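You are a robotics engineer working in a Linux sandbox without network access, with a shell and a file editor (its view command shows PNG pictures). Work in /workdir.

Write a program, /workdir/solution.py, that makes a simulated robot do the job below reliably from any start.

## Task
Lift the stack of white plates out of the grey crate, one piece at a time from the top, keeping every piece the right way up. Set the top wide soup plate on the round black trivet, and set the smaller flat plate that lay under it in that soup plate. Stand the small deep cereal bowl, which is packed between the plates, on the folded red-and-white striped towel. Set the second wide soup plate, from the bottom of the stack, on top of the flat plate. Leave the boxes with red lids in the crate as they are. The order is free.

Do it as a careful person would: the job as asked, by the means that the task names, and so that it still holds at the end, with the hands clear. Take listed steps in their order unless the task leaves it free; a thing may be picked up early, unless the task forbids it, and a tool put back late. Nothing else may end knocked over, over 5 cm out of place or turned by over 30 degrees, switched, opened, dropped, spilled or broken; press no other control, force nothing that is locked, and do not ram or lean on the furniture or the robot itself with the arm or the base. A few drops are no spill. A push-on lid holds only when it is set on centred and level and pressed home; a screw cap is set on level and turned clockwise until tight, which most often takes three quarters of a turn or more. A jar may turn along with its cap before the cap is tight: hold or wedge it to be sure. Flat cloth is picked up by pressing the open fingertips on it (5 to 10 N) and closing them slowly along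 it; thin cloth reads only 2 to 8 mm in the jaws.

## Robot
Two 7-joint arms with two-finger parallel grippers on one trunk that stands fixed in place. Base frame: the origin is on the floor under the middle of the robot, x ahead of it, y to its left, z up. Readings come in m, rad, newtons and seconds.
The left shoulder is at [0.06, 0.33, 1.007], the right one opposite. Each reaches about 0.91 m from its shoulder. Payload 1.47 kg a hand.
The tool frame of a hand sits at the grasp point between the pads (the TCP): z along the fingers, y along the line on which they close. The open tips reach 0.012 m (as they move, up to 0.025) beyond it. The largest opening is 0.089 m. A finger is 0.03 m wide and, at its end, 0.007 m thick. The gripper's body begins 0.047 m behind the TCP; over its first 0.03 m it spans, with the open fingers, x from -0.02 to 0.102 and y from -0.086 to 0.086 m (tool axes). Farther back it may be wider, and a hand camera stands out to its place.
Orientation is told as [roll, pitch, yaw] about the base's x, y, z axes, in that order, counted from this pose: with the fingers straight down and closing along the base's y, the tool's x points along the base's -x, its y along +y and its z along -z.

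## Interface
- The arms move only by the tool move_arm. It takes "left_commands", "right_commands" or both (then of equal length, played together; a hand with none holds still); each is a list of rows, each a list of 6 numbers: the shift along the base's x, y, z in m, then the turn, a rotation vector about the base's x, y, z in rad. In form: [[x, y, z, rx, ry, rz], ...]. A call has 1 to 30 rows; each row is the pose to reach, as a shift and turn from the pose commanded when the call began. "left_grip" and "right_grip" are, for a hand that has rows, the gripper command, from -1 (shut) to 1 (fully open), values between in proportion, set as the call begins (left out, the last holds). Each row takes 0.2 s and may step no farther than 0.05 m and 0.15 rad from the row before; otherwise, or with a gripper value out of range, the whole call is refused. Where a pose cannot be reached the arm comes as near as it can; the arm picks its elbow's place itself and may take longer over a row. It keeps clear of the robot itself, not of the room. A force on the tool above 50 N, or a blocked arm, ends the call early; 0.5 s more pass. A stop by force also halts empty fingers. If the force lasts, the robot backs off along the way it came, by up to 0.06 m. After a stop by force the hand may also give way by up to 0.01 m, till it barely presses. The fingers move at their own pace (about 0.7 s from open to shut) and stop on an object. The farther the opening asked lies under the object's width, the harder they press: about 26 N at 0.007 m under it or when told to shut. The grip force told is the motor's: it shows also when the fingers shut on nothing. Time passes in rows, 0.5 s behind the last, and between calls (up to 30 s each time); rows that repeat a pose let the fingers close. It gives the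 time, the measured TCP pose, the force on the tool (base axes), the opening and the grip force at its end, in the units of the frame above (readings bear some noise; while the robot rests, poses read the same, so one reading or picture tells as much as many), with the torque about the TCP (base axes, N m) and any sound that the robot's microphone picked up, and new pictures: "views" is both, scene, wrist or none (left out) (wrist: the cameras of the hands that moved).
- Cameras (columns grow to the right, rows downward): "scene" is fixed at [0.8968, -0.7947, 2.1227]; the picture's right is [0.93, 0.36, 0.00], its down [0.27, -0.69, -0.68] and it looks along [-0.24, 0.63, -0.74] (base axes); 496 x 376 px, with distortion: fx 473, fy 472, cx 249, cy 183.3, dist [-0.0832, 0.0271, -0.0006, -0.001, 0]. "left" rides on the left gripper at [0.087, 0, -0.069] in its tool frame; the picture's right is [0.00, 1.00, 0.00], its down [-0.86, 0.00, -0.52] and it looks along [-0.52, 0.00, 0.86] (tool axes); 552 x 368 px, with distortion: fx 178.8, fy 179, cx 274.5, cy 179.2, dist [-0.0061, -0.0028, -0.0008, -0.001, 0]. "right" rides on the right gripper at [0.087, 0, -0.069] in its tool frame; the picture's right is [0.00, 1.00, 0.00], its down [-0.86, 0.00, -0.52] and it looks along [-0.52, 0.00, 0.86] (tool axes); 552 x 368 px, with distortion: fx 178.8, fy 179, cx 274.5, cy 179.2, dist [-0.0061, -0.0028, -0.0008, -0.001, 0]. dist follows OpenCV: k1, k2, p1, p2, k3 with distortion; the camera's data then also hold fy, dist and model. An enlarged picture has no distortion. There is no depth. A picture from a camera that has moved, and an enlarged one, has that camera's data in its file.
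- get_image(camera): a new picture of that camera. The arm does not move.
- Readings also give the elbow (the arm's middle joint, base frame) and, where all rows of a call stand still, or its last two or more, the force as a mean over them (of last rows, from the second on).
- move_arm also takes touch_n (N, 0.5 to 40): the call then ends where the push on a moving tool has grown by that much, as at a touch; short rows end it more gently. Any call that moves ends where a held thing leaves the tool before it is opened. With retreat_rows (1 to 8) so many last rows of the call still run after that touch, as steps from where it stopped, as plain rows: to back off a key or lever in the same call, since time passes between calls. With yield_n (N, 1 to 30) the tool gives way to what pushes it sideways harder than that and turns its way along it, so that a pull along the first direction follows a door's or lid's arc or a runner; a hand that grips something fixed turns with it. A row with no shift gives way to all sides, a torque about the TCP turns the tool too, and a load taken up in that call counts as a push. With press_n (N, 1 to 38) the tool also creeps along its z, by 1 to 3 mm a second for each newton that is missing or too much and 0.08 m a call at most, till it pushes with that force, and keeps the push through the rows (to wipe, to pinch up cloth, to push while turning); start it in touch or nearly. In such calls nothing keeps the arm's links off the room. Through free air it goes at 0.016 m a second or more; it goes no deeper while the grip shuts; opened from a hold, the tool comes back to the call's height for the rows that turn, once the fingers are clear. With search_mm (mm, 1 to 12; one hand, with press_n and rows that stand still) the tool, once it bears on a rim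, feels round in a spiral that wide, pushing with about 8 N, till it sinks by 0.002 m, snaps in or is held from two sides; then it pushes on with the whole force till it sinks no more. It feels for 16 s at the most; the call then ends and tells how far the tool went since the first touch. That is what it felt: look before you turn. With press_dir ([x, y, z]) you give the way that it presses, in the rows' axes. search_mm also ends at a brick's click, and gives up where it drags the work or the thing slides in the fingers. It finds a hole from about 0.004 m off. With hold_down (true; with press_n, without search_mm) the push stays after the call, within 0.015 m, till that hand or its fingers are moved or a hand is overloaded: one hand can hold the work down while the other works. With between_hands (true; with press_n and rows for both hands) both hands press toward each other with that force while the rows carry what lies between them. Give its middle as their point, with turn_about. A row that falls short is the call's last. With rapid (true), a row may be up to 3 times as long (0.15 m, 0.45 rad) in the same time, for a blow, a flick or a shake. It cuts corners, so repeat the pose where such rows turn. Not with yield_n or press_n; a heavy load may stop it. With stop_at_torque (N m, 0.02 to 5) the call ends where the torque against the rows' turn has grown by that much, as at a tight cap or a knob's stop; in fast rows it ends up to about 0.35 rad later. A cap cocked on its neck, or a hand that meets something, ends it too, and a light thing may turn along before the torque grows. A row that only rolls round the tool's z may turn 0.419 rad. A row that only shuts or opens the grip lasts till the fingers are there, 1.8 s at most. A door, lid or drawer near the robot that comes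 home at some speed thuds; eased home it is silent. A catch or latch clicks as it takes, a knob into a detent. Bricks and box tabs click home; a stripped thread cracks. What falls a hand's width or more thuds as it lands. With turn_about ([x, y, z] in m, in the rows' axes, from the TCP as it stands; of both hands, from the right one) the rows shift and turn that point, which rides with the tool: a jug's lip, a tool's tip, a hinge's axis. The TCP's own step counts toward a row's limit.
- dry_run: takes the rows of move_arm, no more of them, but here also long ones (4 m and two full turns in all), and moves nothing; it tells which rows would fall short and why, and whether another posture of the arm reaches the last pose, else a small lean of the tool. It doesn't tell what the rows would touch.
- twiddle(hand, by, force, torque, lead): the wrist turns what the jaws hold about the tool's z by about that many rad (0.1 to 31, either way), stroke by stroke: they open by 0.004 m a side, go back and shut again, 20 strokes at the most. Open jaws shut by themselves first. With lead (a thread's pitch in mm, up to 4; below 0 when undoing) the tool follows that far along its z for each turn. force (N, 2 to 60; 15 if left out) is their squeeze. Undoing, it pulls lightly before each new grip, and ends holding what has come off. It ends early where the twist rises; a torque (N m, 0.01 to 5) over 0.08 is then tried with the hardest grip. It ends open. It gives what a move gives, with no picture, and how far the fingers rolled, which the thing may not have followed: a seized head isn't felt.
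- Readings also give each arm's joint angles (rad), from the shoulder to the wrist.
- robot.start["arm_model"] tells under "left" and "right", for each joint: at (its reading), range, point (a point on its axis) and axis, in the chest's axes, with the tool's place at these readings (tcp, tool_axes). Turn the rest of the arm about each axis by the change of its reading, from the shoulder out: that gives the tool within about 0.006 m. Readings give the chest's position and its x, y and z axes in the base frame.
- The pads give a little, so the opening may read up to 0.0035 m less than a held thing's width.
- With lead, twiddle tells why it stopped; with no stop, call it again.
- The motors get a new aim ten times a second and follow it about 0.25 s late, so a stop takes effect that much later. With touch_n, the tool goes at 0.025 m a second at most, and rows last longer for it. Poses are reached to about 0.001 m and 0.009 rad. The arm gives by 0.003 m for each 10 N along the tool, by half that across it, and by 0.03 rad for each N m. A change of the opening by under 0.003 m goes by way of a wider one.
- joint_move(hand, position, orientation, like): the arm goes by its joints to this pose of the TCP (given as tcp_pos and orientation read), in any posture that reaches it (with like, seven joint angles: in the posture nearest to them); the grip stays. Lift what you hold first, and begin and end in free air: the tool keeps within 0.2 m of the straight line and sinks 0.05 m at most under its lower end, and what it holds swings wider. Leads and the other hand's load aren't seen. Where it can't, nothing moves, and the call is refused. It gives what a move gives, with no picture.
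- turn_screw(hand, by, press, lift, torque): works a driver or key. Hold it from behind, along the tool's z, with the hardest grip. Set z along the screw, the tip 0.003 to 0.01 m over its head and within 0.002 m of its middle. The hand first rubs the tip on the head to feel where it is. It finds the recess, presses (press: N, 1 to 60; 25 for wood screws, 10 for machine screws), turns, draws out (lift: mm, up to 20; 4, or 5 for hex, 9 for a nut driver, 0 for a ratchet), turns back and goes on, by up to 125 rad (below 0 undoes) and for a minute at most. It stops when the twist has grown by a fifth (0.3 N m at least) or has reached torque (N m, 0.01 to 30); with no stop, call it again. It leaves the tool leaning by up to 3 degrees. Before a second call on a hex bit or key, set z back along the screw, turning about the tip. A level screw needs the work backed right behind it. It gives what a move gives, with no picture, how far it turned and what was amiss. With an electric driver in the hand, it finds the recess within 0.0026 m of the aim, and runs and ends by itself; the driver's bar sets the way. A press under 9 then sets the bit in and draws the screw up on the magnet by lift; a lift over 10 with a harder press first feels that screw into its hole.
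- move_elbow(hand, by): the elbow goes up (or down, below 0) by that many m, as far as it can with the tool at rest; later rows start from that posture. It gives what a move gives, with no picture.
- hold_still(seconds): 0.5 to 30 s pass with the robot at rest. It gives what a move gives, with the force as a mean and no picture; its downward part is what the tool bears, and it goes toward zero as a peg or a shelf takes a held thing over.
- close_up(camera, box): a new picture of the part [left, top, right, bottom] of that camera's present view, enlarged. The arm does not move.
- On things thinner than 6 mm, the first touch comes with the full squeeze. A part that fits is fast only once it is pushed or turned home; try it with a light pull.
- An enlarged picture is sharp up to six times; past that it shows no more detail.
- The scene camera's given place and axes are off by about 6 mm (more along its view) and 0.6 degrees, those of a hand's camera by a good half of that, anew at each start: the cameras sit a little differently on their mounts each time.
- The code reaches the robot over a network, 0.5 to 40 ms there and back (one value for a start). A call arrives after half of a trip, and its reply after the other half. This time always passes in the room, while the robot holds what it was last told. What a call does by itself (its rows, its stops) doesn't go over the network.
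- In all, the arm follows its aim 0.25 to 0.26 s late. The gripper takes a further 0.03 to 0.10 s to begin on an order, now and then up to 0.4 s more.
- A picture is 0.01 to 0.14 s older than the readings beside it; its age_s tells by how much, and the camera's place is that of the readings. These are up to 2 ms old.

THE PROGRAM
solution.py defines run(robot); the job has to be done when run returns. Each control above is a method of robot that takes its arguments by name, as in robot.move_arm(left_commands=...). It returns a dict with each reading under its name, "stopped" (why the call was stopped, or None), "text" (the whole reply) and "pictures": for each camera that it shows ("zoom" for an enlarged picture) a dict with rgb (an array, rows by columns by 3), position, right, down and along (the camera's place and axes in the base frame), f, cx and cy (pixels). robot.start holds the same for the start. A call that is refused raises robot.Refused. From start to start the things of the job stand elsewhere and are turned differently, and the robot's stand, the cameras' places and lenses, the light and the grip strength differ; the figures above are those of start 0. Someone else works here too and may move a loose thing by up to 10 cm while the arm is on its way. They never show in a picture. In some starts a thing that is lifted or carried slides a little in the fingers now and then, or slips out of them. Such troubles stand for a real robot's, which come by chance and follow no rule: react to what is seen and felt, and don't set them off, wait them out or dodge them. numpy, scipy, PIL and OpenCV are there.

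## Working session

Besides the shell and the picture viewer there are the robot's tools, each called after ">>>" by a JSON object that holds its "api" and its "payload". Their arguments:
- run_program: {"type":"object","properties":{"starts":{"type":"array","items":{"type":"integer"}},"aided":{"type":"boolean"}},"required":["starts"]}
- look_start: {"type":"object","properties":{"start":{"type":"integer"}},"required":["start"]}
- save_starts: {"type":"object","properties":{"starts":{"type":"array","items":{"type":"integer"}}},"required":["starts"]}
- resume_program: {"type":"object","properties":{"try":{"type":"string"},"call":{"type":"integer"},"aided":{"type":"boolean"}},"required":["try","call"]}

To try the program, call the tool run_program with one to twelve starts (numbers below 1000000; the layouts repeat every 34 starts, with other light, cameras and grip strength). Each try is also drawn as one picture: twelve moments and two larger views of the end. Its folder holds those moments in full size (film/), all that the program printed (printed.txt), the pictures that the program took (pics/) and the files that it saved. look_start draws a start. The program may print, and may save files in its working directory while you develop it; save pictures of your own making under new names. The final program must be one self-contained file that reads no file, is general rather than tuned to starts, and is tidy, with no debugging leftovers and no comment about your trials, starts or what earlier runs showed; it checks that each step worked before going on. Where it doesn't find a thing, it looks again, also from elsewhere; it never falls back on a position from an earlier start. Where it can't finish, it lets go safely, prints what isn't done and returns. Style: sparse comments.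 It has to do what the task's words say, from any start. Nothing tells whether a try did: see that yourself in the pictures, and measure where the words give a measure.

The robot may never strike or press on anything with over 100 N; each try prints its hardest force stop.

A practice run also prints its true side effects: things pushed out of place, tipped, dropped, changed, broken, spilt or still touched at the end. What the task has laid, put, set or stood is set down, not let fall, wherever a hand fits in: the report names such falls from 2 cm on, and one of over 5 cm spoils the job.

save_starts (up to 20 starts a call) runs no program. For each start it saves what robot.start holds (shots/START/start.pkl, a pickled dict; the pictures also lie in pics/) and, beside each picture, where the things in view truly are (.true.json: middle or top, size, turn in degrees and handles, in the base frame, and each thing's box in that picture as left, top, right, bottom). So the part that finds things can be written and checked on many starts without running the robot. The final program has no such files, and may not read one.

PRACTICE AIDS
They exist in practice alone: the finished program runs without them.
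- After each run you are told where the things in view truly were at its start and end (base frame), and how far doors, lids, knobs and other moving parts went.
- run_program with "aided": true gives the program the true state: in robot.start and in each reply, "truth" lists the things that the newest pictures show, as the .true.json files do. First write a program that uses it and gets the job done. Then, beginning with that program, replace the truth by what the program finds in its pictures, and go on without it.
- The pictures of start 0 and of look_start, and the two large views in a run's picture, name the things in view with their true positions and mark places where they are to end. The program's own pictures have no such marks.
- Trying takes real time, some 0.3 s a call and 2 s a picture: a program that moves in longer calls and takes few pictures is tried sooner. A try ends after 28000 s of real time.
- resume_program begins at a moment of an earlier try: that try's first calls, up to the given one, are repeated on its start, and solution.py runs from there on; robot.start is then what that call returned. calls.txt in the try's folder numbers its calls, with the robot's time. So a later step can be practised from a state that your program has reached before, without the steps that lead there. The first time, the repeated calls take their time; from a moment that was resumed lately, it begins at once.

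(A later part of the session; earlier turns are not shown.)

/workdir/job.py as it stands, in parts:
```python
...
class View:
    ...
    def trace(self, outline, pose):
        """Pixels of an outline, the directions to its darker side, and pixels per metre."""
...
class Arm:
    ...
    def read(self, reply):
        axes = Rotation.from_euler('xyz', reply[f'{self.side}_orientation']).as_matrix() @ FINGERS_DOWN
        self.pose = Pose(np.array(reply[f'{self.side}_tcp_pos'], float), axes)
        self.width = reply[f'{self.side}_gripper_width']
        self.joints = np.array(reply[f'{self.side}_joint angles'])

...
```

>>> {"api": "run_program", "payload": {"starts": [1,2,5,7,10,12,13,14,23,24,26,31], "aided": true}}

```text
start 1: the program crashed; ended at 4 s after 1 calls; force stops 0; side effects: none; picture: runs/023_start1/film.png
truly, at the start (base frame, m): striped soup bowl middle [0.709, -0.075, 1.188], turned 0.0 degrees; trivet middle [0.836, 0.253, 0.919], turned -86.0 degrees; side plate middle [0.7, -0.08, 1.168], turned 0.0 degrees; cereal bowl middle [0.7, -0.08, 1.129], turned 0.0 degrees; folded tea towel middle [0.555, 0.272, 0.918], turned -76.0 degrees; striped soup bowl middle [0.7, -0.08, 1.113], turned 0.0 degrees
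truly, at the end (base frame, m): striped soup bowl middle [0.709, -0.075, 1.188], turned 0.0 degrees; trivet middle [0.836, 0.253, 0.919], turned -86.0 degrees; side plate middle [0.7, -0.08, 1.168], turned 0.0 degrees; cereal bowl middle [0.7, -0.08, 1.129], turned 0.0 degrees; folded tea towel middle [0.555, 0.272, 0.918], turned -76.0 degrees; striped soup bowl middle [0.7, -0.08, 1.113], turned 0.0 degrees
Traceback (most recent call last):
  File "/workdir/wrap.py", line 58, in run
    try: job.run(p)
         ~~~~~~~^^^
  File "/workdir/job.py", line 939, in run
    Job(robot).run()
    ~~~~~~~~~~~~~~^^
  File "/workdir/job.py", line 925, in run
    arm.move(arm.lookouts[0], slack=0.05)
    ~~~~~~~~^^^^^^^^^^^^^^^^^^^^^^^^^^^^^
  File "/workdir/job.py", line 441, in move
    reply = self.send(np.outer(np.arange(1, count + 1)[:30] / count, way), width, touch)
  File "/workdir/job.py", line 429, in send
    reply = self.robot.move_arm(**options)
  File "/workdir/wrap.py", line 28, in call
    r=s.fault(who,kw) if name=='move_arm' else None
      ~~~~~~~^^^^^^^^
  File "/workdir/wrap.py", line 14, in fault
    if not FAULT or who[0] not in('lift','carry'): return
                    ~~~^^^
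IndexError: list index out of range

start 2: the program crashed; ended at 4 s after 1 calls; force stops 0; side effects: none; picture: runs/023_start2/film.png
truly, at the start (base frame, m): striped soup bowl middle [0.809, -0.175, 1.188], turned 0.0 degrees; trivet middle [0.89, 0.152, 0.919], turned 40.0 degrees; side plate middle [0.8, -0.18, 1.168], turned 0.0 degrees; cereal bowl middle [0.8, -0.18, 1.129], turned 0.0 degrees; folded tea towel middle [0.665, 0.15, 0.918], turned 0.0 degrees; striped soup bowl middle [0.8, -0.18, 1.113], turned 0.0 degrees
truly, at the end (base frame, m): striped soup bowl middle [0.809, -0.175, 1.188], turned 0.0 degrees; trivet middle [0.89, 0.152, 0.919], turned 40.0 degrees; side plate middle [0.8, -0.18, 1.168], turned 0.0 degrees; cereal bowl middle [0.8, -0.18, 1.129], turned 0.0 degrees; folded tea towel middle [0.665, 0.15, 0.918], turned 0.0 degrees; striped soup bowl middle [0.8, -0.18, 1.113], turned 0.0 degrees
Traceback (most recent call last):
  File "/workdir/wrap.py", line 58, in run
    try: job.run(p)
         ~~~~~~~^^^
  File "/workdir/job.py", line 939, in run
    Job(robot).run()
    ~~~~~~~~~~~~~~^^
  File "/workdir/job.py", line 925, in run
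    arm.move(arm.lookouts[0], slack=0.05)
    ~~~~~~~~^^^^^^^^^^^^^^^^^^^^^^^^^^^^^
  File "/workdir/job.py", line 441, in move
    reply = self.send(np.outer(np.arange(1, count + 1)[:30] / count, way), width, touch)
  File "/workdir/job.py", line 429, in send
    reply = self.robot.move_arm(**options)
  File "/workdir/wrap.py", line 28, in call
    r=s.fault(who,kw) if name=='move_arm' else None
      ~~~~~~~^^^^^^^^
  File "/workdir/wrap.py", line 14, in fault
    if not FAULT or who[0] not in('lift','carry'): return
                    ~~~^^^
IndexError: list index out of range

start 5: the program crashed; ended at 4 s after 1 calls; force stops 0; side effects: none; picture: runs/023_start5/film.png
truly, at the start (base frame, m): striped soup bowl middle [0.759, -0.125, 1.188], turned 0.0 degrees; trivet middle [0.838, 0.225, 0.919], turned 5.0 degrees; side plate middle [0.75, -0.13, 1.168], turned 0.0 degrees; cereal bowl middle [0.75, -0.13, 1.129], turned 0.0 degrees; folded tea towel middle [0.597, 0.236, 0.918], turned -66.0 degrees; striped soup bowl middle [0.75, -0.13, 1.113], turned 0.0 degrees
truly, at the end (base frame, m): striped soup bowl middle [0.759, -0.125, 1.188], turned 0.0 degrees; trivet middle [0.838, 0.225, 0.919], turned 5.0 degrees; side plate middle [0.75, -0.13, 1.168], turned 0.0 degrees; cereal bowl middle [0.75, -0.13, 1.129], turned 0.0 degrees; folded tea towel middle [0.597, 0.236, 0.918], turned -66.0 degrees; striped soup bowl middle [0.75, -0.13, 1.113], turned 0.0 degrees
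Traceback (most recent call last):
  File "/workdir/wrap.py", line 58, in run
    try: job.run(p)
         ~~~~~~~^^^
  File "/workdir/job.py", line 939, in run
    Job(robot).run()
    ~~~~~~~~~~~~~~^^
  File "/workdir/job.py", line 925, in run
    arm.move(arm.lookouts[0], slack=0.05)
    ~~~~~~~~^^^^^^^^^^^^^^^^^^^^^^^^^^^^^
  File "/workdir/job.py", line 441, in move
    reply = self.send(np.outer(np.arange(1, count + 1)[:30] / count, way), width, touch)
  File "/workdir/job.py", line 429, in send
    reply = self.robot.move_arm(**options)
  File "/workdir/wrap.py", line 28, in call
    r=s.fault(who,kw) if name=='move_arm' else None
      ~~~~~~~^^^^^^^^
  File "/workdir/wrap.py", line 14, in fault
    if not FAULT or who[0] not in('lift','carry'): return
                    ~~~^^^
IndexError: list index out of range

start 7: the program crashed; ended at 4 s after 1 calls; force stops 0; side effects: none; picture: runs/023_start7/film.png
truly, at the start (base frame, m): striped soup bowl middle [0.809, -0.125, 1.188], turned 0.0 degrees; trivet middle [0.893, 0.206, 0.919], turned -156.0 degrees; side plate middle [0.8, -0.13, 1.168], turned 0.0 degrees; cereal bowl middle [0.8, -0.13, 1.129], turned 0.0 degrees; folded tea towel middle [0.646, 0.146, 0.918], turned 115.0 degrees; striped soup bowl middle [0.8, -0.13, 1.113], turned 0.0 degrees
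truly, at the end (base frame, m): striped soup bowl middle [0.809, -0.125, 1.188], turned 0.0 degrees; trivet middle [0.893, 0.206, 0.919], turned -156.0 degrees; side plate middle [0.8, -0.13, 1.168], turned 0.0 degrees; cereal bowl middle [0.8, -0.13, 1.129], turned 0.0 degrees; folded tea towel middle [0.646, 0.146, 0.918], turned 115.0 degrees; striped soup bowl middle [0.8, -0.13, 1.113], turned 0.0 degrees
Traceback (most recent call last):
  File "/workdir/wrap.py", line 58, in run
    try: job.run(p)
         ~~~~~~~^^^
  File "/workdir/job.py", line 939, in run
    Job(robot).run()
    ~~~~~~~~~~~~~~^^
  File "/workdir/job.py", line 925, in run
    arm.move(arm.lookouts[0], slack=0.05)
    ~~~~~~~~^^^^^^^^^^^^^^^^^^^^^^^^^^^^^
  File "/workdir/job.py", line 441, in move
    reply = self.send(np.outer(np.arange(1, count + 1)[:30] / count, way), width, touch)
  File "/workdir/job.py", line 429, in send
    reply = self.robot.move_arm(**options)
  File "/workdir/wrap.py", line 28, in call
    r=s.fault(who,kw) if name=='move_arm' else None
      ~~~~~~~^^^^^^^^
  File "/workdir/wrap.py", line 14, in fault
    if not FAULT or who[0] not in('lift','carry'): return
                    ~~~^^^
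IndexError: list index out of range

start 10: the program crashed; ended at 4 s after 1 calls; force stops 0; side effects: none; picture: runs/023_start10/film.png
truly, at the start (base frame, m): striped soup bowl middle [0.709, -0.175, 1.188], turned 0.0 degrees; trivet middle [0.825, 0.174, 0.919], turned -5.0 degrees; side plate middle [0.7, -0.18, 1.168], turned 0.0 degrees; cereal bowl middle [0.7, -0.18, 1.129], turned 0.0 degrees; folded tea towel middle [0.55, 0.12, 0.918], turned -49.0 degrees; striped soup bowl middle [0.7, -0.18, 1.113], turned 0.0 degrees
truly, at the end (base frame, m): striped soup bowl middle [0.709, -0.175, 1.188], turned 0.0 degrees; trivet middle [0.825, 0.174, 0.919], turned -5.0 degrees; side plate middle [0.7, -0.18, 1.168], turned 0.0 degrees; cereal bowl middle [0.7, -0.18, 1.129], turned 0.0 degrees; folded tea towel middle [0.55, 0.12, 0.918], turned -49.0 degrees; striped soup bowl middle [0.7, -0.18, 1.113], turned 0.0 degrees
Traceback (most recent call last):
  File "/workdir/wrap.py", line 58, in run
    try: job.run(p)
         ~~~~~~~^^^
  File "/workdir/job.py", line 939, in run
    Job(robot).run()
    ~~~~~~~~~~~~~~^^
  File "/workdir/job.py", line 925, in run
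    arm.move(arm.lookouts[0], slack=0.05)
    ~~~~~~~~^^^^^^^^^^^^^^^^^^^^^^^^^^^^^
  File "/workdir/job.py", line 441, in move
    reply = self.send(np.outer(np.arange(1, count + 1)[:30] / count, way), width, touch)
  File "/workdir/job.py", line 429, in send
    reply = self.robot.move_arm(**options)
  File "/workdir/wrap.py", line 28, in call
    r=s.fault(who,kw) if name=='move_arm' else None
      ~~~~~~~^^^^^^^^
  File "/workdir/wrap.py", line 14, in fault
    if not FAULT or who[0] not in('lift','carry'): return
                    ~~~^^^
IndexError: list index out of range

start 12: the program crashed; ended at 4 s after 1 calls; force stops 0; side effects: none; picture: runs/023_start12/film.png
truly, at the start (base frame, m): striped soup bowl middle [0.809, -0.075, 1.188], turned 0.0 degrees; trivet middle [0.931, 0.287, 0.919], turned -103.0 degrees; side plate middle [0.8, -0.08, 1.168], turned 0.0 degrees; cereal bowl middle [0.8, -0.08, 1.129], turned 0.0 degrees; folded tea towel middle [0.68, 0.261, 0.918], turned -2.0 degrees; striped soup bowl middle [0.8, -0.08, 1.113], turned 0.0 degrees
truly, at the end (base frame, m): striped soup bowl middle [0.809, -0.075, 1.188], turned 0.0 degrees; trivet middle [0.931, 0.287, 0.919], turned -103.0 degrees; side plate middle [0.8, -0.08, 1.168], turned 0.0 degrees; cereal bowl middle [0.8, -0.08, 1.129], turned 0.0 degrees; folded tea towel middle [0.68, 0.261, 0.918], turned -2.0 degrees; striped soup bowl middle [0.8, -0.08, 1.113], turned 0.0 degrees
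Traceback (most recent call last):
  File "/workdir/wrap.py", line 58, in run
    try: job.run(p)
         ~~~~~~~^^^
  File "/workdir/job.py", line 939, in run
    Job(robot).run()
    ~~~~~~~~~~~~~~^^
  File "/workdir/job.py", line 925, in run
    arm.move(arm.lookouts[0], slack=0.05)
    ~~~~~~~~^^^^^^^^^^^^^^^^^^^^^^^^^^^^^
  File "/workdir/job.py", line 441, in move
    reply = self.send(np.outer(np.arange(1, count + 1)[:30] / count, way), width, touch)
  File "/workdir/job.py", line 429, in send
    reply = self.robot.move_arm(**options)
  File "/workdir/wrap.py", line 28, in call
    r=s.fault(who,kw) if name=='move_arm' else None
      ~~~~~~~^^^^^^^^
  File "/workdir/wrap.py", line 14, in fault
    if not FAULT or who[0] not in('lift','carry'): return
                    ~~~^^^
IndexError: list index out of range

start 13: the program crashed; ended at 4 s after 1 calls; force stops 0; side effects: none; picture: runs/023_start13/film.png
truly, at the start (base frame, m): striped soup bowl middle [0.709, -0.075, 1.188], turned 0.0 degrees; trivet middle [0.823, 0.282, 0.919], turned -88.0 degrees; side plate middle [0.7, -0.08, 1.168], turned 0.0 degrees; cereal bowl middle [0.7, -0.08, 1.129], turned 0.0 degrees; folded tea towel middle [0.582, 0.299, 0.918], turned -176.0 degrees; striped soup bowl middle [0.7, -0.08, 1.113], turned 0.0 degrees
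truly, at the end (base frame, m): striped soup bowl middle [0.709, -0.075, 1.188], turned 0.0 degrees; trivet middle [0.823, 0.282, 0.919], turned -88.0 degrees; side plate middle [0.7, -0.08, 1.168], turned 0.0 degrees; cereal bowl middle [0.7, -0.08, 1.129], turned 0.0 degrees; folded tea towel middle [0.582, 0.299, 0.918], turned -176.0 degrees; striped soup bowl middle [0.7, -0.08, 1.113], turned 0.0 degrees
Traceback (most recent call last):
  File "/workdir/wrap.py", line 58, in run
    try: job.run(p)
         ~~~~~~~^^^
  File "/workdir/job.py", line 939, in run
    Job(robot).run()
    ~~~~~~~~~~~~~~^^
  File "/workdir/job.py", line 925, in run
    arm.move(arm.lookouts[0], slack=0.05)
    ~~~~~~~~^^^^^^^^^^^^^^^^^^^^^^^^^^^^^
  File "/workdir/job.py", line 441, in move
    reply = self.send(np.outer(np.arange(1, count + 1)[:30] / count, way), width, touch)
  File "/workdir/job.py", line 429, in send
    reply = self.robot.move_arm(**options)
  File "/workdir/wrap.py", line 28, in call
    r=s.fault(who,kw) if name=='move_arm' else None
      ~~~~~~~^^^^^^^^
  File "/workdir/wrap.py", line 14, in fault
    if not FAULT or who[0] not in('lift','carry'): return
                    ~~~^^^
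IndexError: list index out of range

start 14: the program crashed; ended at 4 s after 1 calls; force stops 0; side effects: none; picture: runs/023_start14/film.png
truly, at the start (base frame, m): striped soup bowl middle [0.809, -0.075, 1.188], turned 0.0 degrees; trivet middle [0.898, 0.23, 0.919], turned 164.0 degrees; side plate middle [0.8, -0.08, 1.168], turned 0.0 degrees; cereal bowl middle [0.8, -0.08, 1.129], turned 0.0 degrees; folded tea towel middle [0.65, 0.268, 0.918], turned -62.0 degrees; striped soup bowl middle [0.8, -0.08, 1.113], turned 0.0 degrees
truly, at the end (base frame, m): striped soup bowl middle [0.809, -0.075, 1.188], turned 0.0 degrees; trivet middle [0.898, 0.23, 0.919], turned 164.0 degrees; side plate middle [0.8, -0.08, 1.168], turned 0.0 degrees; cereal bowl middle [0.8, -0.08, 1.129], turned 0.0 degrees; folded tea towel middle [0.65, 0.268, 0.918], turned -62.0 degrees; striped soup bowl middle [0.8, -0.08, 1.113], turned 0.0 degrees
Traceback (most recent call last):
  File "/workdir/wrap.py", line 58, in run
    try: job.run(p)
         ~~~~~~~^^^
  File "/workdir/job.py", line 939, in run
    Job(robot).run()
    ~~~~~~~~~~~~~~^^
  File "/workdir/job.py", line 925, in run
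    arm.move(arm.lookouts[0], slack=0.05)
    ~~~~~~~~^^^^^^^^^^^^^^^^^^^^^^^^^^^^^
  File "/workdir/job.py", line 441, in move
    reply = self.send(np.outer(np.arange(1, count + 1)[:30] / count, way), width, touch)
  File "/workdir/job.py", line 429, in send
    reply = self.robot.move_arm(**options)
  File "/workdir/wrap.py", line 28, in call
    r=s.fault(who,kw) if name=='move_arm' else None
      ~~~~~~~^^^^^^^^
  File "/workdir/wrap.py", line 14, in fault
    if not FAULT or who[0] not in('lift','carry'): return
                    ~~~^^^
IndexError: list index out of range

start 23: the program crashed; ended at 4 s after 1 calls; force stops 0; side effects: none; picture: runs/023_start23/film.png
truly, at the start (base frame, m): striped soup bowl middle [0.709, -0.075, 1.188], turned 0.0 degrees; trivet middle [0.833, 0.227, 0.919], turned 87.0 degrees; side plate middle [0.7, -0.08, 1.168], turned 0.0 degrees; cereal bowl middle [0.7, -0.08, 1.129], turned 0.0 degrees; folded tea towel middle [0.608, 0.283, 0.918], turned -31.0 degrees; striped soup bowl middle [0.7, -0.08, 1.113], turned 0.0 degrees
truly, at the end (base frame, m): striped soup bowl middle [0.709, -0.075, 1.188], turned 0.0 degrees; trivet middle [0.833, 0.227, 0.919], turned 87.0 degrees; side plate middle [0.7, -0.08, 1.168], turned 0.0 degrees; cereal bowl middle [0.7, -0.08, 1.129], turned 0.0 degrees; folded tea towel middle [0.608, 0.283, 0.918], turned -31.0 degrees; striped soup bowl middle [0.7, -0.08, 1.113], turned 0.0 degrees
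Traceback (most recent call last):
  File "/workdir/wrap.py", line 58, in run
    try: job.run(p)
         ~~~~~~~^^^
  File "/workdir/job.py", line 939, in run
    Job(robot).run()
    ~~~~~~~~~~~~~~^^
  File "/workdir/job.py", line 925, in run
    arm.move(arm.lookouts[0], slack=0.05)
    ~~~~~~~~^^^^^^^^^^^^^^^^^^^^^^^^^^^^^
  File "/workdir/job.py", line 441, in move
    reply = self.send(np.outer(np.arange(1, count + 1)[:30] / count, way), width, touch)
  File "/workdir/job.py", line 429, in send
    reply = self.robot.move_arm(**options)
  File "/workdir/wrap.py", line 28, in call
    r=s.fault(who,kw) if name=='move_arm' else None
      ~~~~~~~^^^^^^^^
  File "/workdir/wrap.py", line 14, in fault
    if not FAULT or who[0] not in('lift','carry'): return
                    ~~~^^^
IndexError: list index out of range

start 24: the program crashed; ended at 4 s after 1 calls; force stops 0; side effects: none; picture: runs/023_start24/film.png
truly, at the start (base frame, m): striped soup bowl middle [0.759, -0.125, 1.188], turned 0.0 degrees; trivet middle [0.849, 0.216, 0.919], turned -127.0 degrees; side plate middle [0.75, -0.13, 1.168], turned 0.0 degrees; cereal bowl middle [0.75, -0.13, 1.129], turned 0.0 degrees; folded tea towel middle [0.615, 0.2, 0.918], turned 0.0 degrees; striped soup bowl middle [0.75, -0.13, 1.113], turned 0.0 degrees
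truly, at the end (base frame, m): striped soup bowl middle [0.759, -0.125, 1.188], turned 0.0 degrees; trivet middle [0.849, 0.216, 0.919], turned -127.0 degrees; side plate middle [0.75, -0.13, 1.168], turned 0.0 degrees; cereal bowl middle [0.75, -0.13, 1.129], turned 0.0 degrees; folded tea towel middle [0.615, 0.2, 0.918], turned 0.0 degrees; striped soup bowl middle [0.75, -0.13, 1.113], turned 0.0 degrees
Traceback (most recent call last):
  File "/workdir/wrap.py", line 58, in run
    try: job.run(p)
         ~~~~~~~^^^
  File "/workdir/job.py", line 939, in run
    Job(robot).run()
    ~~~~~~~~~~~~~~^^
  File "/workdir/job.py", line 925, in run
    arm.move(arm.lookouts[0], slack=0.05)
    ~~~~~~~~^^^^^^^^^^^^^^^^^^^^^^^^^^^^^
  File "/workdir/job.py", line 441, in move
    reply = self.send(np.outer(np.arange(1, count + 1)[:30] / count, way), width, touch)
  File "/workdir/job.py", line 429, in send
    reply = self.robot.move_arm(**options)
  File "/workdir/wrap.py", line 28, in call
    r=s.fault(who,kw) if name=='move_arm' else None
      ~~~~~~~^^^^^^^^
  File "/workdir/wrap.py", line 14, in fault
    if not FAULT or who[0] not in('lift','carry'): return
                    ~~~^^^
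IndexError: list index out of range

start 26: the program crashed; ended at 4 s after 1 calls; force stops 0; side effects: none; picture: runs/023_start26/film.png
truly, at the start (base frame, m): striped soup bowl middle [0.709, -0.125, 1.188], turned 0.0 degrees; trivet middle [0.815, 0.246, 0.919], turned -175.0 degrees; side plate middle [0.7, -0.13, 1.168], turned 0.0 degrees; cereal bowl middle [0.7, -0.13, 1.129], turned 0.0 degrees; folded tea towel middle [0.553, 0.181, 0.918], turned 96.0 degrees; striped soup bowl middle [0.7, -0.13, 1.113], turned 0.0 degrees
truly, at the end (base frame, m): striped soup bowl middle [0.709, -0.125, 1.188], turned 0.0 degrees; trivet middle [0.815, 0.246, 0.919], turned -175.0 degrees; side plate middle [0.7, -0.13, 1.168], turned 0.0 degrees; cereal bowl middle [0.7, -0.13, 1.129], turned 0.0 degrees; folded tea towel middle [0.553, 0.181, 0.918], turned 96.0 degrees; striped soup bowl middle [0.7, -0.13, 1.113], turned 0.0 degrees
Traceback (most recent call last):
  File "/workdir/wrap.py", line 58, in run
    try: job.run(p)
         ~~~~~~~^^^
  File "/workdir/job.py", line 939, in run
    Job(robot).run()
    ~~~~~~~~~~~~~~^^
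  File "/workdir/job.py", line 925, in run
    arm.move(arm.lookouts[0], slack=0.05)
    ~~~~~~~~^^^^^^^^^^^^^^^^^^^^^^^^^^^^^
  File "/workdir/job.py", line 441, in move
    reply = self.send(np.outer(np.arange(1, count + 1)[:30] / count, way), width, touch)
  File "/workdir/job.py", line 429, in send
    reply = self.robot.move_arm(**options)
  File "/workdir/wrap.py", line 28, in call
    r=s.fault(who,kw) if name=='move_arm' else None
      ~~~~~~~^^^^^^^^
  File "/workdir/wrap.py", line 14, in fault
    if not FAULT or who[0] not in('lift','carry'): return
                    ~~~^^^
IndexError: list index out of range

start 31: the program crashed; ended at 4 s after 1 calls; force stops 0; side effects: none; picture: runs/023_start31/film.png
truly, at the start (base frame, m): striped soup bowl middle [0.709, -0.175, 1.188], turned 0.0 degrees; trivet middle [0.814, 0.188, 0.919], turned -75.0 degrees; side plate middle [0.7, -0.18, 1.168], turned 0.0 degrees; cereal bowl middle [0.7, -0.18, 1.129], turned 0.0 degrees; folded tea towel middle [0.563, 0.1, 0.918], turned -79.0 degrees; striped soup bowl middle [0.7, -0.18, 1.113], turned 0.0 degrees
truly, at the end (base frame, m): striped soup bowl middle [0.709, -0.175, 1.188], turned 0.0 degrees; trivet middle [0.814, 0.188, 0.919], turned -75.0 degrees; side plate middle [0.7, -0.18, 1.168], turned 0.0 degrees; folded tea towel middle [0.563, 0.1, 0.918], turned -79.0 degrees; striped soup bowl middle [0.7, -0.18, 1.113], turned 0.0 degrees
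Traceback (most recent call last):
  File "/workdir/wrap.py", line 58, in run
    try: job.run(p)
         ~~~~~~~^^^
  File "/workdir/job.py", line 939, in run
    Job(robot).run()
    ~~~~~~~~~~~~~~^^
  File "/workdir/job.py", line 925, in run
    arm.move(arm.lookouts[0], slack=0.05)
    ~~~~~~~~^^^^^^^^^^^^^^^^^^^^^^^^^^^^^
  File "/workdir/job.py", line 441, in move
    reply = self.send(np.outer(np.arange(1, count + 1)[:30] / count, way), width, touch)
  File "/workdir/job.py", line 429, in send
    reply = self.robot.move_arm(**options)
  File "/workdir/wrap.py", line 28, in call
    r=s.fault(who,kw) if name=='move_arm' else None
      ~~~~~~~^^^^^^^^
  File "/workdir/wrap.py", line 14, in fault
    if not FAULT or who[0] not in('lift','carry'): return
                    ~~~^^^
IndexError: list index out of range
```

```bash
cd /workdir && sed -i "s/if not FAULT or who\[0\] not in/if not FAULT or not who or who[0] not in/" wrap.py
```

```text
(no output)
```

>>> {"api": "run_program", "payload": {"starts": [5], "aided": true}}

```text
start 5: the program ran to its end; ended at 316 s after 235 calls; force stops 0; side effects: none; picture: runs/024_start5/film.png
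truly, at the start (base frame, m): striped soup bowl middle [0.759, -0.125, 1.188], turned 0.0 degrees; trivet middle [0.838, 0.225, 0.919], turned 5.0 degrees; side plate middle [0.75, -0.13, 1.168], turned 0.0 degrees; cereal bowl middle [0.75, -0.13, 1.129], turned 0.0 degrees; folded tea towel middle [0.597, 0.236, 0.918], turned -66.0 degrees; striped soup bowl middle [0.75, -0.13, 1.113], turned 0.0 degrees
truly, at the end (base frame, m): striped soup bowl middle [0.835, 0.225, 0.952], turned 2.0 degrees; trivet middle [0.838, 0.226, 0.919], turned 5.0 degrees; side plate middle [0.822, 0.233, 0.951], turned 24.0 degrees; cereal bowl middle [0.591, 0.238, 0.961], turned 30.0 degrees; folded tea towel middle [0.597, 0.237, 0.918], turned -66.0 degrees; striped soup bowl middle [0.836, 0.227, 0.97], turned 39.0 degrees
truly, parts that move: top sink unit drawer slides from 0 (shut) to 475 (open) mm: 0 at the start, 0 to 0 on the way, 0 at the end; second sink unit drawer slides from 0 (shut) to 475 (open) mm: 0 at the start, 0 to 0 on the way, 0 at the end
```

```bash
cd /workdir && cat > after.py <<'E'
import sys,re,glob
for d in sorted(glob.glob('runs/%s'%sys.argv[1]),key=lambda d:int(d.split('start')[1])):
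    T=open(d+'/trace.txt').read()
    if 'FAULT' not in T: print(d,'no fault'); continue
    A=T[T.index('FAULT'):].split('\n')
    print(d[5:],A[1][:60])
    tr=[l for l in A if l.startswith('       ')]
    print('   ',tr[0].strip()[:260] if tr else '')
    k=next((i for i,l in enumerate(A) if 'plan_hold' in l or l.startswith('Stopped')),len(A))
    print('   ',' ; '.join(l.strip()[11:] for l in A[:k] if 'best_fit' in l and 'None' not in l)[:260])
E
python3 after.py '024_*'; python3 summ.py 024
```

```text
024_start5 30 59 l carry [0.6948, 0.0823, 1.2886] F [0.4, -0.6, -0.1] T
    cereal b [0.749, -0.133, 1.129] t0 | side pla [0.73, -0.164, 1.171] t9 | striped  [0.734, 0.143, 0.944] t12 | striped  [0.749, -0.132, 1.113] t0 | trivet [0.838, 0.226, 0.919] t0
    [0.7282, 0.142, 0.9675] t11 [0.913] r0.127
024_start5 top  3/t0 flat 15/t6 last  2/t5 bowl  6/t0 | 41-41 33-37-37-28 39-39-39-43 32-32-32-32 45-45-45-45 | Trying the top soup plate again: it slipped out of the fingers. 
```

>>> {"api": "run_program", "payload": {"starts": [1,2,7,10,12,13,14,23,24,26,31], "aided": true}}

```text
start 1: the program ran to its end; ended at 293 s after 183 calls; force stops 0; side effects: washing up liquid was pushed out of place; folded towel was pushed out of place; picture: runs/025_start1/film.png
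truly, at the start (base frame, m): striped soup bowl middle [0.709, -0.075, 1.188], turned 0.0 degrees; trivet middle [0.836, 0.253, 0.919], turned -86.0 degrees; side plate middle [0.7, -0.08, 1.168], turned 0.0 degrees; cereal bowl middle [0.7, -0.08, 1.129], turned 0.0 degrees; folded tea towel middle [0.555, 0.272, 0.918], turned -76.0 degrees; striped soup bowl middle [0.7, -0.08, 1.113], turned 0.0 degrees
truly, at the end (base frame, m): striped soup bowl middle [0.84, 0.258, 0.956], turned -34.0 degrees; side plate middle [0.681, 0.211, 0.925], turned -14.0 degrees; cereal bowl middle [0.698, -0.012, 1.12], turned 4.0 degrees; folded tea towel middle [0.504, 0.288, 0.918], turned -91.0 degrees; striped soup bowl middle [0.699, -0.039, 1.113], turned -1.0 degrees; oblong box lid middle [0.699, -0.063, 1.087], turned -1.0 degrees
truly, parts that move: top sink unit drawer slides from 0 (shut) to 475 (open) mm: 0 at the start, 0 to 0 on the way, 0 at the end; second sink unit drawer slides from 0 (shut) to 475 (open) mm: 0 at the start, 0 to 0 on the way, 0 at the end

start 2: the program ran to its end; ended at 193 s after 116 calls; force stops 0; side effects: spare bowl was dropped, not set down; striped soup bowl was let fall 9 cm into its place; picture: runs/025_start2/film.png
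truly, at the start (base frame, m): striped soup bowl middle [0.809, -0.175, 1.188], turned 0.0 degrees; trivet middle [0.89, 0.152, 0.919], turned 40.0 degrees; side plate middle [0.8, -0.18, 1.168], turned 0.0 degrees; cereal bowl middle [0.8, -0.18, 1.129], turned 0.0 degrees; folded tea towel middle [0.665, 0.15, 0.918], turned 0.0 degrees; striped soup bowl middle [0.8, -0.18, 1.113], turned 0.0 degrees
truly, at the end (base frame, m): striped soup bowl middle [0.95, 0.413, 0.874], turned 95.0 degrees; trivet middle [0.89, 0.155, 0.919], turned 39.0 degrees; side plate middle [0.933, 0.064, 0.935], turned 37.0 degrees; cereal bowl middle [0.795, -0.112, 1.117], turned -5.0 degrees; folded tea towel middle [0.665, 0.15, 0.918], turned 0.0 degrees; striped soup bowl middle [0.801, -0.138, 1.107], turned 1.0 degrees
truly, parts that move: top sink unit drawer slides from 0 (shut) to 475 (open) mm: 0 at the start, 0 to 0 on the way, 0 at the end

start 7: the program ran to its end; ended at 325 s after 214 calls; force stops 0; side effects: spare bowl was dropped, not set down; striped soup bowl was let fall 27 cm into its place; picture: runs/025_start7/film.png
truly, at the start (base frame, m): striped soup bowl middle [0.809, -0.125, 1.188], turned 0.0 degrees; trivet middle [0.893, 0.206, 0.919], turned -156.0 degrees; side plate middle [0.8, -0.13, 1.168], turned 0.0 degrees; cereal bowl middle [0.8, -0.13, 1.129], turned 0.0 degrees; folded tea towel middle [0.646, 0.146, 0.918], turned 115.0 degrees; striped soup bowl middle [0.8, -0.13, 1.113], turned 0.0 degrees
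truly, at the end (base frame, m): striped soup bowl middle [0.747, 0.141, 0.947], turned 9.0 degrees; trivet middle [0.893, 0.207, 0.919], turned -157.0 degrees; side plate middle [0.799, -0.133, 1.167], turned 0.0 degrees; cereal bowl middle [0.799, -0.133, 1.128], turned 0.0 degrees; folded tea towel middle [0.634, 0.157, 0.917], turned 116.0 degrees; striped soup bowl middle [0.799, -0.133, 1.112], turned 1.0 degrees

start 10: the program ran to its end; ended at 226 s after 121 calls; force stops 0; side effects: spare bowl was dropped, not set down; striped soup bowl was let fall 33 cm into its place; picture: runs/025_start10/film.png
truly, at the start (base frame, m): striped soup bowl middle [0.709, -0.175, 1.188], turned 0.0 degrees; trivet middle [0.825, 0.174, 0.919], turned -5.0 degrees; side plate middle [0.7, -0.18, 1.168], turned 0.0 degrees; cereal bowl middle [0.7, -0.18, 1.129], turned 0.0 degrees; folded tea towel middle [0.55, 0.12, 0.918], turned -49.0 degrees; striped soup bowl middle [0.7, -0.18, 1.113], turned 0.0 degrees
truly, at the end (base frame, m): striped soup bowl middle [0.634, 0.419, 0.874], turned -30.0 degrees; trivet middle [0.825, 0.174, 0.919], turned -5.0 degrees; side plate middle [0.7, -0.18, 1.168], turned 0.0 degrees; cereal bowl middle [0.7, -0.18, 1.129], turned 0.0 degrees; folded tea towel middle [0.55, 0.12, 0.918], turned -49.0 degrees; striped soup bowl middle [0.7, -0.18, 1.113], turned 0.0 degrees; oblong box lid middle [0.7, -0.18, 1.081], turned 0.0 degrees; food box middle [0.7, -0.18, 1.052], turned 0.0 degrees
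truly, parts that move: top sink unit drawer slides from 0 (shut) to 475 (open) mm: 0 at the start, 0 to 0 on the way, 0 at the end

start 12: the program ran to its end; ended at 350 s after 257 calls; force stops 0; side effects: none; picture: runs/025_start12/film.png
truly, at the start (base frame, m): striped soup bowl middle [0.809, -0.075, 1.188], turned 0.0 degrees; trivet middle [0.931, 0.287, 0.919], turned -103.0 degrees; side plate middle [0.8, -0.08, 1.168], turned 0.0 degrees; cereal bowl middle [0.8, -0.08, 1.129], turned 0.0 degrees; folded tea towel middle [0.68, 0.261, 0.918], turned -2.0 degrees; striped soup bowl middle [0.8, -0.08, 1.113], turned 0.0 degrees
truly, at the end (base frame, m): striped soup bowl middle [0.929, 0.29, 0.952], turned -21.0 degrees; trivet middle [0.931, 0.287, 0.919], turned -103.0 degrees; side plate middle [0.92, 0.295, 0.95], turned 19.0 degrees; cereal bowl middle [0.675, 0.263, 0.961], turned -8.0 degrees; folded tea towel middle [0.68, 0.261, 0.918], turned -2.0 degrees; striped soup bowl middle [0.931, 0.292, 0.969], turned 24.0 degrees
truly, parts that move: top sink unit drawer slides from 0 (shut) to 475 (open) mm: 0 at the start, 0 to 0 on the way, 0 at the end; second sink unit drawer slides from 0 (shut) to 475 (open) mm: 0 at the start, 0 to 0 on the way, 0 at the end

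start 13: the program ran to its end; ended at 272 s after 204 calls; force stops 0; side effects: none; picture: runs/025_start13/film.png
truly, at the start (base frame, m): striped soup bowl middle [0.709, -0.075, 1.188], turned 0.0 degrees; trivet middle [0.823, 0.282, 0.919], turned -88.0 degrees; side plate middle [0.7, -0.08, 1.168], turned 0.0 degrees; cereal bowl middle [0.7, -0.08, 1.129], turned 0.0 degrees; folded tea towel middle [0.582, 0.299, 0.918], turned -176.0 degrees; striped soup bowl middle [0.7, -0.08, 1.113], turned 0.0 degrees
truly, at the end (base frame, m): striped soup bowl middle [0.828, 0.278, 0.952], turned -20.0 degrees; trivet middle [0.823, 0.282, 0.919], turned -88.0 degrees; side plate middle [0.82, 0.285, 0.95], turned 18.0 degrees; cereal bowl middle [0.573, 0.306, 0.961], turned 13.0 degrees; folded tea towel middle [0.582, 0.299, 0.918], turned -176.0 degrees; striped soup bowl middle [0.827, 0.276, 0.969], turned 28.0 degrees
truly, parts that move: tap spout turns from 0 (shut) to 60 (open) degrees: 0 at the start, 0 to 0 on the way, 0 at the end; top sink unit drawer slides from 0 (shut) to 475 (open) mm: 0 at the start, 0 to 0 on the way, 0 at the end; second sink unit drawer slides from 0 (shut) to 475 (open) mm: 0 at the start, 0 to 0 on the way, 0 at the end

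start 14: the program ran to its end; ended at 239 s after 172 calls; force stops 0; side effects: none; picture: runs/025_start14/film.png
truly, at the start (base frame, m): striped soup bowl middle [0.809, -0.075, 1.188], turned 0.0 degrees; trivet middle [0.898, 0.23, 0.919], turned 164.0 degrees; side plate middle [0.8, -0.08, 1.168], turned 0.0 degrees; cereal bowl middle [0.8, -0.08, 1.129], turned 0.0 degrees; folded tea towel middle [0.65, 0.268, 0.918], turned -62.0 degrees; striped soup bowl middle [0.8, -0.08, 1.113], turned 0.0 degrees
truly, at the end (base frame, m): striped soup bowl middle [0.903, 0.227, 0.952], turned -36.0 degrees; trivet middle [0.898, 0.23, 0.919], turned 163.0 degrees; side plate middle [0.905, 0.232, 0.949], turned 3.0 degrees; cereal bowl middle [0.648, 0.264, 0.961], turned 9.0 degrees; folded tea towel middle [0.65, 0.268, 0.918], turned -62.0 degrees; striped soup bowl middle [0.897, 0.226, 0.969], turned -18.0 degrees
truly, parts that move: top sink unit drawer slides from 0 (shut) to 475 (open) mm: 0 at the start, 0 to 0 on the way, 0 at the end; second sink unit drawer slides from 0 (shut) to 475 (open) mm: 0 at the start, 0 to 0 on the way, 0 at the end

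start 23: the program ran to its end; ended at 232 s after 169 calls; force stops 0; side effects: soup bowl was dropped, not set down; striped soup bowl was let fall 18 cm into its place; picture: runs/025_start23/film.png
truly, at the start (base frame, m): striped soup bowl middle [0.709, -0.075, 1.188], turned 0.0 degrees; trivet middle [0.833, 0.227, 0.919], turned 87.0 degrees; side plate middle [0.7, -0.08, 1.168], turned 0.0 degrees; cereal bowl middle [0.7, -0.08, 1.129], turned 0.0 degrees; folded tea towel middle [0.608, 0.283, 0.918], turned -31.0 degrees; striped soup bowl middle [0.7, -0.08, 1.113], turned 0.0 degrees
truly, at the end (base frame, m): striped soup bowl middle [0.832, 0.227, 0.952], turned -26.0 degrees; trivet middle [0.833, 0.227, 0.919], turned 87.0 degrees; side plate middle [0.828, 0.23, 0.949], turned 13.0 degrees; cereal bowl middle [0.611, 0.286, 0.961], turned 5.0 degrees; folded tea towel middle [0.609, 0.283, 0.918], turned -31.0 degrees; striped soup bowl middle [0.822, 0.218, 0.969], turned 31.0 degrees
truly, parts that move: top sink unit drawer slides from 0 (shut) to 475 (open) mm: 0 at the start, 0 to 0 on the way, 0 at the end; second sink unit drawer slides from 0 (shut) to 475 (open) mm: 0 at the start, 0 to 0 on the way, 0 at the end; tap spout turns from 0 (shut) to 60 (open) degrees: 0 at the start, 0 to 0 on the way, 0 at the end

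start 24: the program ran to its end; ended at 217 s after 152 calls; force stops 0; side effects: side plate tipped; side plate was dropped, not set down; side plate was let fall 19 cm into its place; picture: runs/025_start24/film.png
truly, at the start (base frame, m): striped soup bowl middle [0.759, -0.125, 1.188], turned 0.0 degrees; trivet middle [0.849, 0.216, 0.919], turned -127.0 degrees; side plate middle [0.75, -0.13, 1.168], turned 0.0 degrees; cereal bowl middle [0.75, -0.13, 1.129], turned 0.0 degrees; folded tea towel middle [0.615, 0.2, 0.918], turned 0.0 degrees; striped soup bowl middle [0.75, -0.13, 1.113], turned 0.0 degrees
truly, at the end (base frame, m): striped soup bowl middle [0.848, 0.216, 0.952], turned -24.0 degrees; side plate middle [0.775, 0.1, 0.965], turned -51.0 degrees; cereal bowl middle [0.749, -0.131, 1.129], turned 0.0 degrees; folded tea towel middle [0.615, 0.2, 0.918], turned 0.0 degrees; striped soup bowl middle [0.75, -0.13, 1.113], turned 0.0 degrees
truly, parts that move: top sink unit drawer slides from 0 (shut) to 475 (open) mm: 0 at the start, 0 to 0 on the way, 0 at the end; second sink unit drawer slides from 0 (shut) to 475 (open) mm: 0 at the start, 0 to 0 on the way, 0 at the end

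start 26: the program ran to its end; ended at 242 s after 161 calls; force stops 0; side effects: side plate was dropped, not set down; side plate was let fall 28 cm into its place; picture: runs/025_start26/film.png
truly, at the start (base frame, m): striped soup bowl middle [0.709, -0.125, 1.188], turned 0.0 degrees; trivet middle [0.815, 0.246, 0.919], turned -175.0 degrees; side plate middle [0.7, -0.13, 1.168], turned 0.0 degrees; cereal bowl middle [0.7, -0.13, 1.129], turned 0.0 degrees; folded tea towel middle [0.553, 0.181, 0.918], turned 96.0 degrees; striped soup bowl middle [0.7, -0.13, 1.113], turned 0.0 degrees
truly, at the end (base frame, m): striped soup bowl middle [0.738, 0.168, 0.953], turned -48.0 degrees; trivet middle [0.815, 0.246, 0.919], turned -175.0 degrees; side plate middle [0.585, 0.153, 0.938], turned -11.0 degrees; cereal bowl middle [0.7, -0.13, 1.128], turned 0.0 degrees; folded tea towel middle [0.526, 0.183, 0.918], turned 93.0 degrees; striped soup bowl middle [0.7, -0.13, 1.112], turned 0.0 degrees; oblong box lid middle [0.7, -0.13, 1.08], turned 0.0 degrees
truly, parts that move: top sink unit drawer slides from 0 (shut) to 475 (open) mm: 0 at the start, 0 to 0 on the way, 0 at the end; second sink unit drawer slides from 0 (shut) to 475 (open) mm: 0 at the start, 0 to 0 on the way, 0 at the end

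start 31: the program ran to its end; ended at 295 s after 206 calls; force stops 0; side effects: none; picture: runs/025_start31/film.png
truly, at the start (base frame, m): striped soup bowl middle [0.709, -0.175, 1.188], turned 0.0 degrees; trivet middle [0.814, 0.188, 0.919], turned -75.0 degrees; side plate middle [0.7, -0.18, 1.168], turned 0.0 degrees; cereal bowl middle [0.7, -0.18, 1.129], turned 0.0 degrees; folded tea towel middle [0.563, 0.1, 0.918], turned -79.0 degrees; striped soup bowl middle [0.7, -0.18, 1.113], turned 0.0 degrees
truly, at the end (base frame, m): striped soup bowl middle [0.805, 0.188, 0.952], turned -25.0 degrees; trivet middle [0.814, 0.188, 0.919], turned -75.0 degrees; side plate middle [0.792, 0.198, 0.951], turned 16.0 degrees; cereal bowl middle [0.561, 0.101, 0.961], turned 35.0 degrees; folded tea towel middle [0.563, 0.104, 0.918], turned -78.0 degrees; striped soup bowl middle [0.803, 0.189, 0.97], turned 39.0 degrees; oblong box lid middle [0.7, -0.182, 1.081], turned 0.0 degrees; food box middle [0.7, -0.182, 1.052], turned 0.0 degrees
truly, parts that move: second sink unit drawer slides from 0 (shut) to 475 (open) mm: 0 at the start, 0 to 0 on the way, 0 at the end; top sink unit drawer slides from 0 (shut) to 475 (open) mm: 0 at the start, 0 to 0 on the way, 0 at the end
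```

```bash
cd /workdir && python3 after.py '025_*'; python3 summ.py 025 | cut -c1-420
```

```text
025_start1 30 58 l carry [0.6268, 0.0185, 1.2914] F [0.5, 0.2, 0.1] T0.
    cereal b [0.698, -0.012, 1.12] t20 | folded t [0.504, 0.288, 0.918] t0 | oblong b [0.699, -0.063, 1.087] t20 | side pla [0.682, 0.21, 0.925] t6 | striped  [0.699, -0.039, 1.113] t20 | striped  [0.911, 0.212, 0.952] t0 | trivet [0.837, 0.255, 0.919] t0
    [0.9069, 0.2127, 0.9822] t1 [0.853] r0.127
025_start2 52 94 l carry [0.7171, -0.0263, 1.291] F [-0.8, 0.1, 0.0] T0
    cereal b [0.795, -0.112, 1.117] t15 | side pla [0.933, 0.064, 0.935] t17 | striped  [0.801, -0.138, 1.107] t15 | striped  [0.95, 0.413, 0.874] t0 | trivet [0.89, 0.155, 0.919] t0
    [1.0622, -0.3509, 0.9528] t9 [0.564] r0.127 ; [0.8912, 0.1554, 0.925] t0 [0.635] r0.090
025_start7 30 63 l carry [0.7641, 0.1574, 1.2913] F [-0.6, 0.0, 1.6] T0
    cereal b [0.799, -0.133, 1.128] t0 | folded t [0.634, 0.157, 0.917] t0 | side pla [0.799, -0.133, 1.167] t0 | striped  [0.747, 0.141, 0.947] t5 | striped  [0.799, -0.133, 1.112] t0 | trivet [0.893, 0.207, 0.919] t0
    [0.7723, -0.1118, 1.1691] t7 [0.559 0.465] r0.127
025_start10 33 65 l carry [0.7367, 0.2457, 1.2708] F [1.0, 0.2, 0.2] T0.
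    striped  [0.634, 0.419, 0.874] t0
    [0.598, 0.3442, 0.9555] t4 [0.543] r0.127 ; [0.8266, 0.1727, 0.924] t0 [0.95] r0.090
025_start12 161 234 l carry [0.7397, 0.0751, 1.2333] F [0.9, -0.4, -0.3]
    striped  [0.808, -0.059, 1.111] t3
    [0.8057, -0.0592, 1.1339] t3 [0.961 0.664] r0.127 ; [0.93, -0.1768, 0.9748] t18 [0.543] r0.127
025_start13 157 222 l carry [0.6985, 0.1495, 1.2352] F [-0.1, 0.5, 0.0] 
    striped  [0.76, 0.041, 1.102] t8
    [0.7592, 0.0391, 1.1224] t8 [0.931 0.538] r0.127 ; [0.8255, 0.2793, 0.9766] t1 [0.686] r0.127
025_start14 159 229 l carry [0.7805, 0.196, 1.2352] F [0.1, -0.1, -0.3] 
    side pla [0.905, 0.232, 0.949] t2 | striped  [0.897, 0.226, 0.969] t2 | striped  [0.903, 0.227, 0.952] t0
    [0.9016, 0.2223, 0.9905] t3 [0.812] r0.127 ; [0.6428, 0.2655, 1.0075] t1 [0.907] r0.073
025_start23 156 221 l carry [0.7477, 0.2867, 1.2351] F [-0.1, 0.3, 0.6] 
    side pla [0.828, 0.23, 0.949] t2 | striped  [0.822, 0.218, 0.969] t2 | striped  [0.832, 0.227, 0.952] t0
    [0.822, 0.2159, 0.9936] t2 [0.922] r0.127 ; [0.6086, 0.2861, 1.0018] t2 [0.964] r0.073
025_start24 79 117 l carry [0.712, 0.0395, 1.2961] F [-0.1, 0.6, 0.2] T0
    cereal b [0.749, -0.131, 1.129] t0 | side pla [0.775, 0.1, 0.965] t152
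    [0.6767, -0.0487, 1.1946] t1 [0.883 0.148] r0.099 ; [0.9751, -0.3944, 0.9819] t2 [0.765] r0.127
025_start26 79 120 l carry [0.7057, 0.1591, 1.2981] F [-1.1, 0.0, 0.2] T
    folded t [0.526, 0.183, 0.918] t0 | side pla [0.585, 0.153, 0.938] t3 | striped  [0.738, 0.168, 0.953] t23
    [0.7281, -0.1278, 1.1465] t6 [0.575 0.553] r0.099 ; [0.8929, -0.3913, 0.9865] t2 [0.763] r0.127
025_start31 118 171 r carry [0.5266, 0.0273, 1.2712] F [0.4, -0.5, 0.8] 
    cereal b [0.585, 0.038, 0.959] t0 | folded t [0.563, 0.104, 0.917] t0 | oblong b [0.7, -0.181, 1.081] t0 | striped  [0.7, -0.181, 1.114] t0
    [0.5857, 0.0367, 0.9912] t4 [0.977] r0.073
025_start1 top  4/t4 flat 166/t6 last 329/t20 bowl 357/t20 | 41-41 36-36-41-41          | Trying the top soup plate again: it slipped out of the fingers. Trying the flat plate again: it is not where it was. Trying the flat plate again: it is not where it was. Trying the flat plate again: it is not where it was. Trying the flat plate again: it is not where it was. Trying the flat plate again: it is not where it was. T
025_start2 top 265/t0 flat 349/t17 last 571/t15 bowl 292/t15 | 27v39 41-41        | Trying the top soup plate again: it slid in the fingers. Trying the top soup plate again: it slipped out of the fingers. Trying the top soup plate again: the left arm falls short. Trying the top soup plate again: the left arm falls short. Trying the top soup plate again: the left arm falls short. Trying the top soup plate again: the l
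025_start7 top 160/t5 flat 279/t0 last 279/t0 bowl 334/t0 | 41-41         | Trying the top soup plate again: it slipped out of the fingers. Trying the top soup plate again: it is not where it was. Trying the top soup plate again: it is not where it was. Trying the top soup plate again: it is not where it was. Trying the top soup plate again: it is not where it was. Trying the top soup plate again: it is not where it 
025_start10 top 311/t0 flat 603/t0 last 603/t0 bowl 335/t0 | 41-36-40         | Trying the top soup plate again: it slipped out of the fingers. Trying the top soup plate again: it is not where it was. Trying the top soup plate again: it is not where it was. Trying the top soup plate again: it is not where it was. Trying the top soup plate again: it is not where it was. Trying the top soup plate again: it is not where
025_start12 top  4/t0 flat 10/t4 last  3/t4 bowl  5/t0 | 41-41-41-37 42-42-42-42 32-32-32-32 41-41 41-41-41-41 41-41-41-41 | Trying the second soup plate again: it slipped out of the fingers. Trying the second soup plate again: the left arm was stopped: stopped in row 5 (left hand): the arm was blocked (hand on something outside); the commanded pose is now the measured one. short1
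025_start13 top  6/t0 flat 11/t4 last  2/t4 bowl 11/t0 | 41-45-45-45 38-38-43-43 32-32-32-32 41-41 41-41-41-41 | Trying the second soup plate again: it slipped out of the fingers. pop, pop snap, snap 
025_start14 top  6/t0 flat  5/t2 last  6/t2 bowl  4/t0 | 41-41-41-41 37-37-44-44 32-32-32-32 41-41 | Trying the second soup plate again: it slipped out of the fingers. 
025_start23 top  1/t0 flat  5/t2 last 13/t2 bowl  4/t0 | 41-41-41-41 36-36-36-36 32-32-32-32 41-41 | Trying the second soup plate again: it slipped out of the fingers. 
025_start24 top  1/t0 flat 137/t152 last 360/t0 bowl 357/t0 | 41-41-41-33 38-38         | Trying the flat plate again: it slipped out of the fingers. Trying the flat plate again: it is not where it was. Trying the flat plate again: it is not where it was. Trying the flat plate again: it is not where it was. Trying the flat plate again: it is not where it was. Trying the flat plate again: it is not where it was. Tryin
025_start26 top 110/t23 flat 154/t3 last 300/t0 bowl 358/t0 | 41-41-41-41 38-38         | Trying the flat plate again: it slipped out of the fingers. Trying the flat plate again: it is not where it was. Trying the flat plate again: it is not where it was. Trying the flat plate again: it is not where it was. Trying the flat plate again: it is not where it was. Trying the flat plate again: it is not where it was. Tryin
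025_start31 top  9/t0 flat 16/t6 last  2/t6 bowl  4/t0 | 35-35-35-35 39-39-39-39 36-36 32-32-37-37 41-41-41-41 | Trying the cereal bowl again: it slipped out of the fingers. 
```

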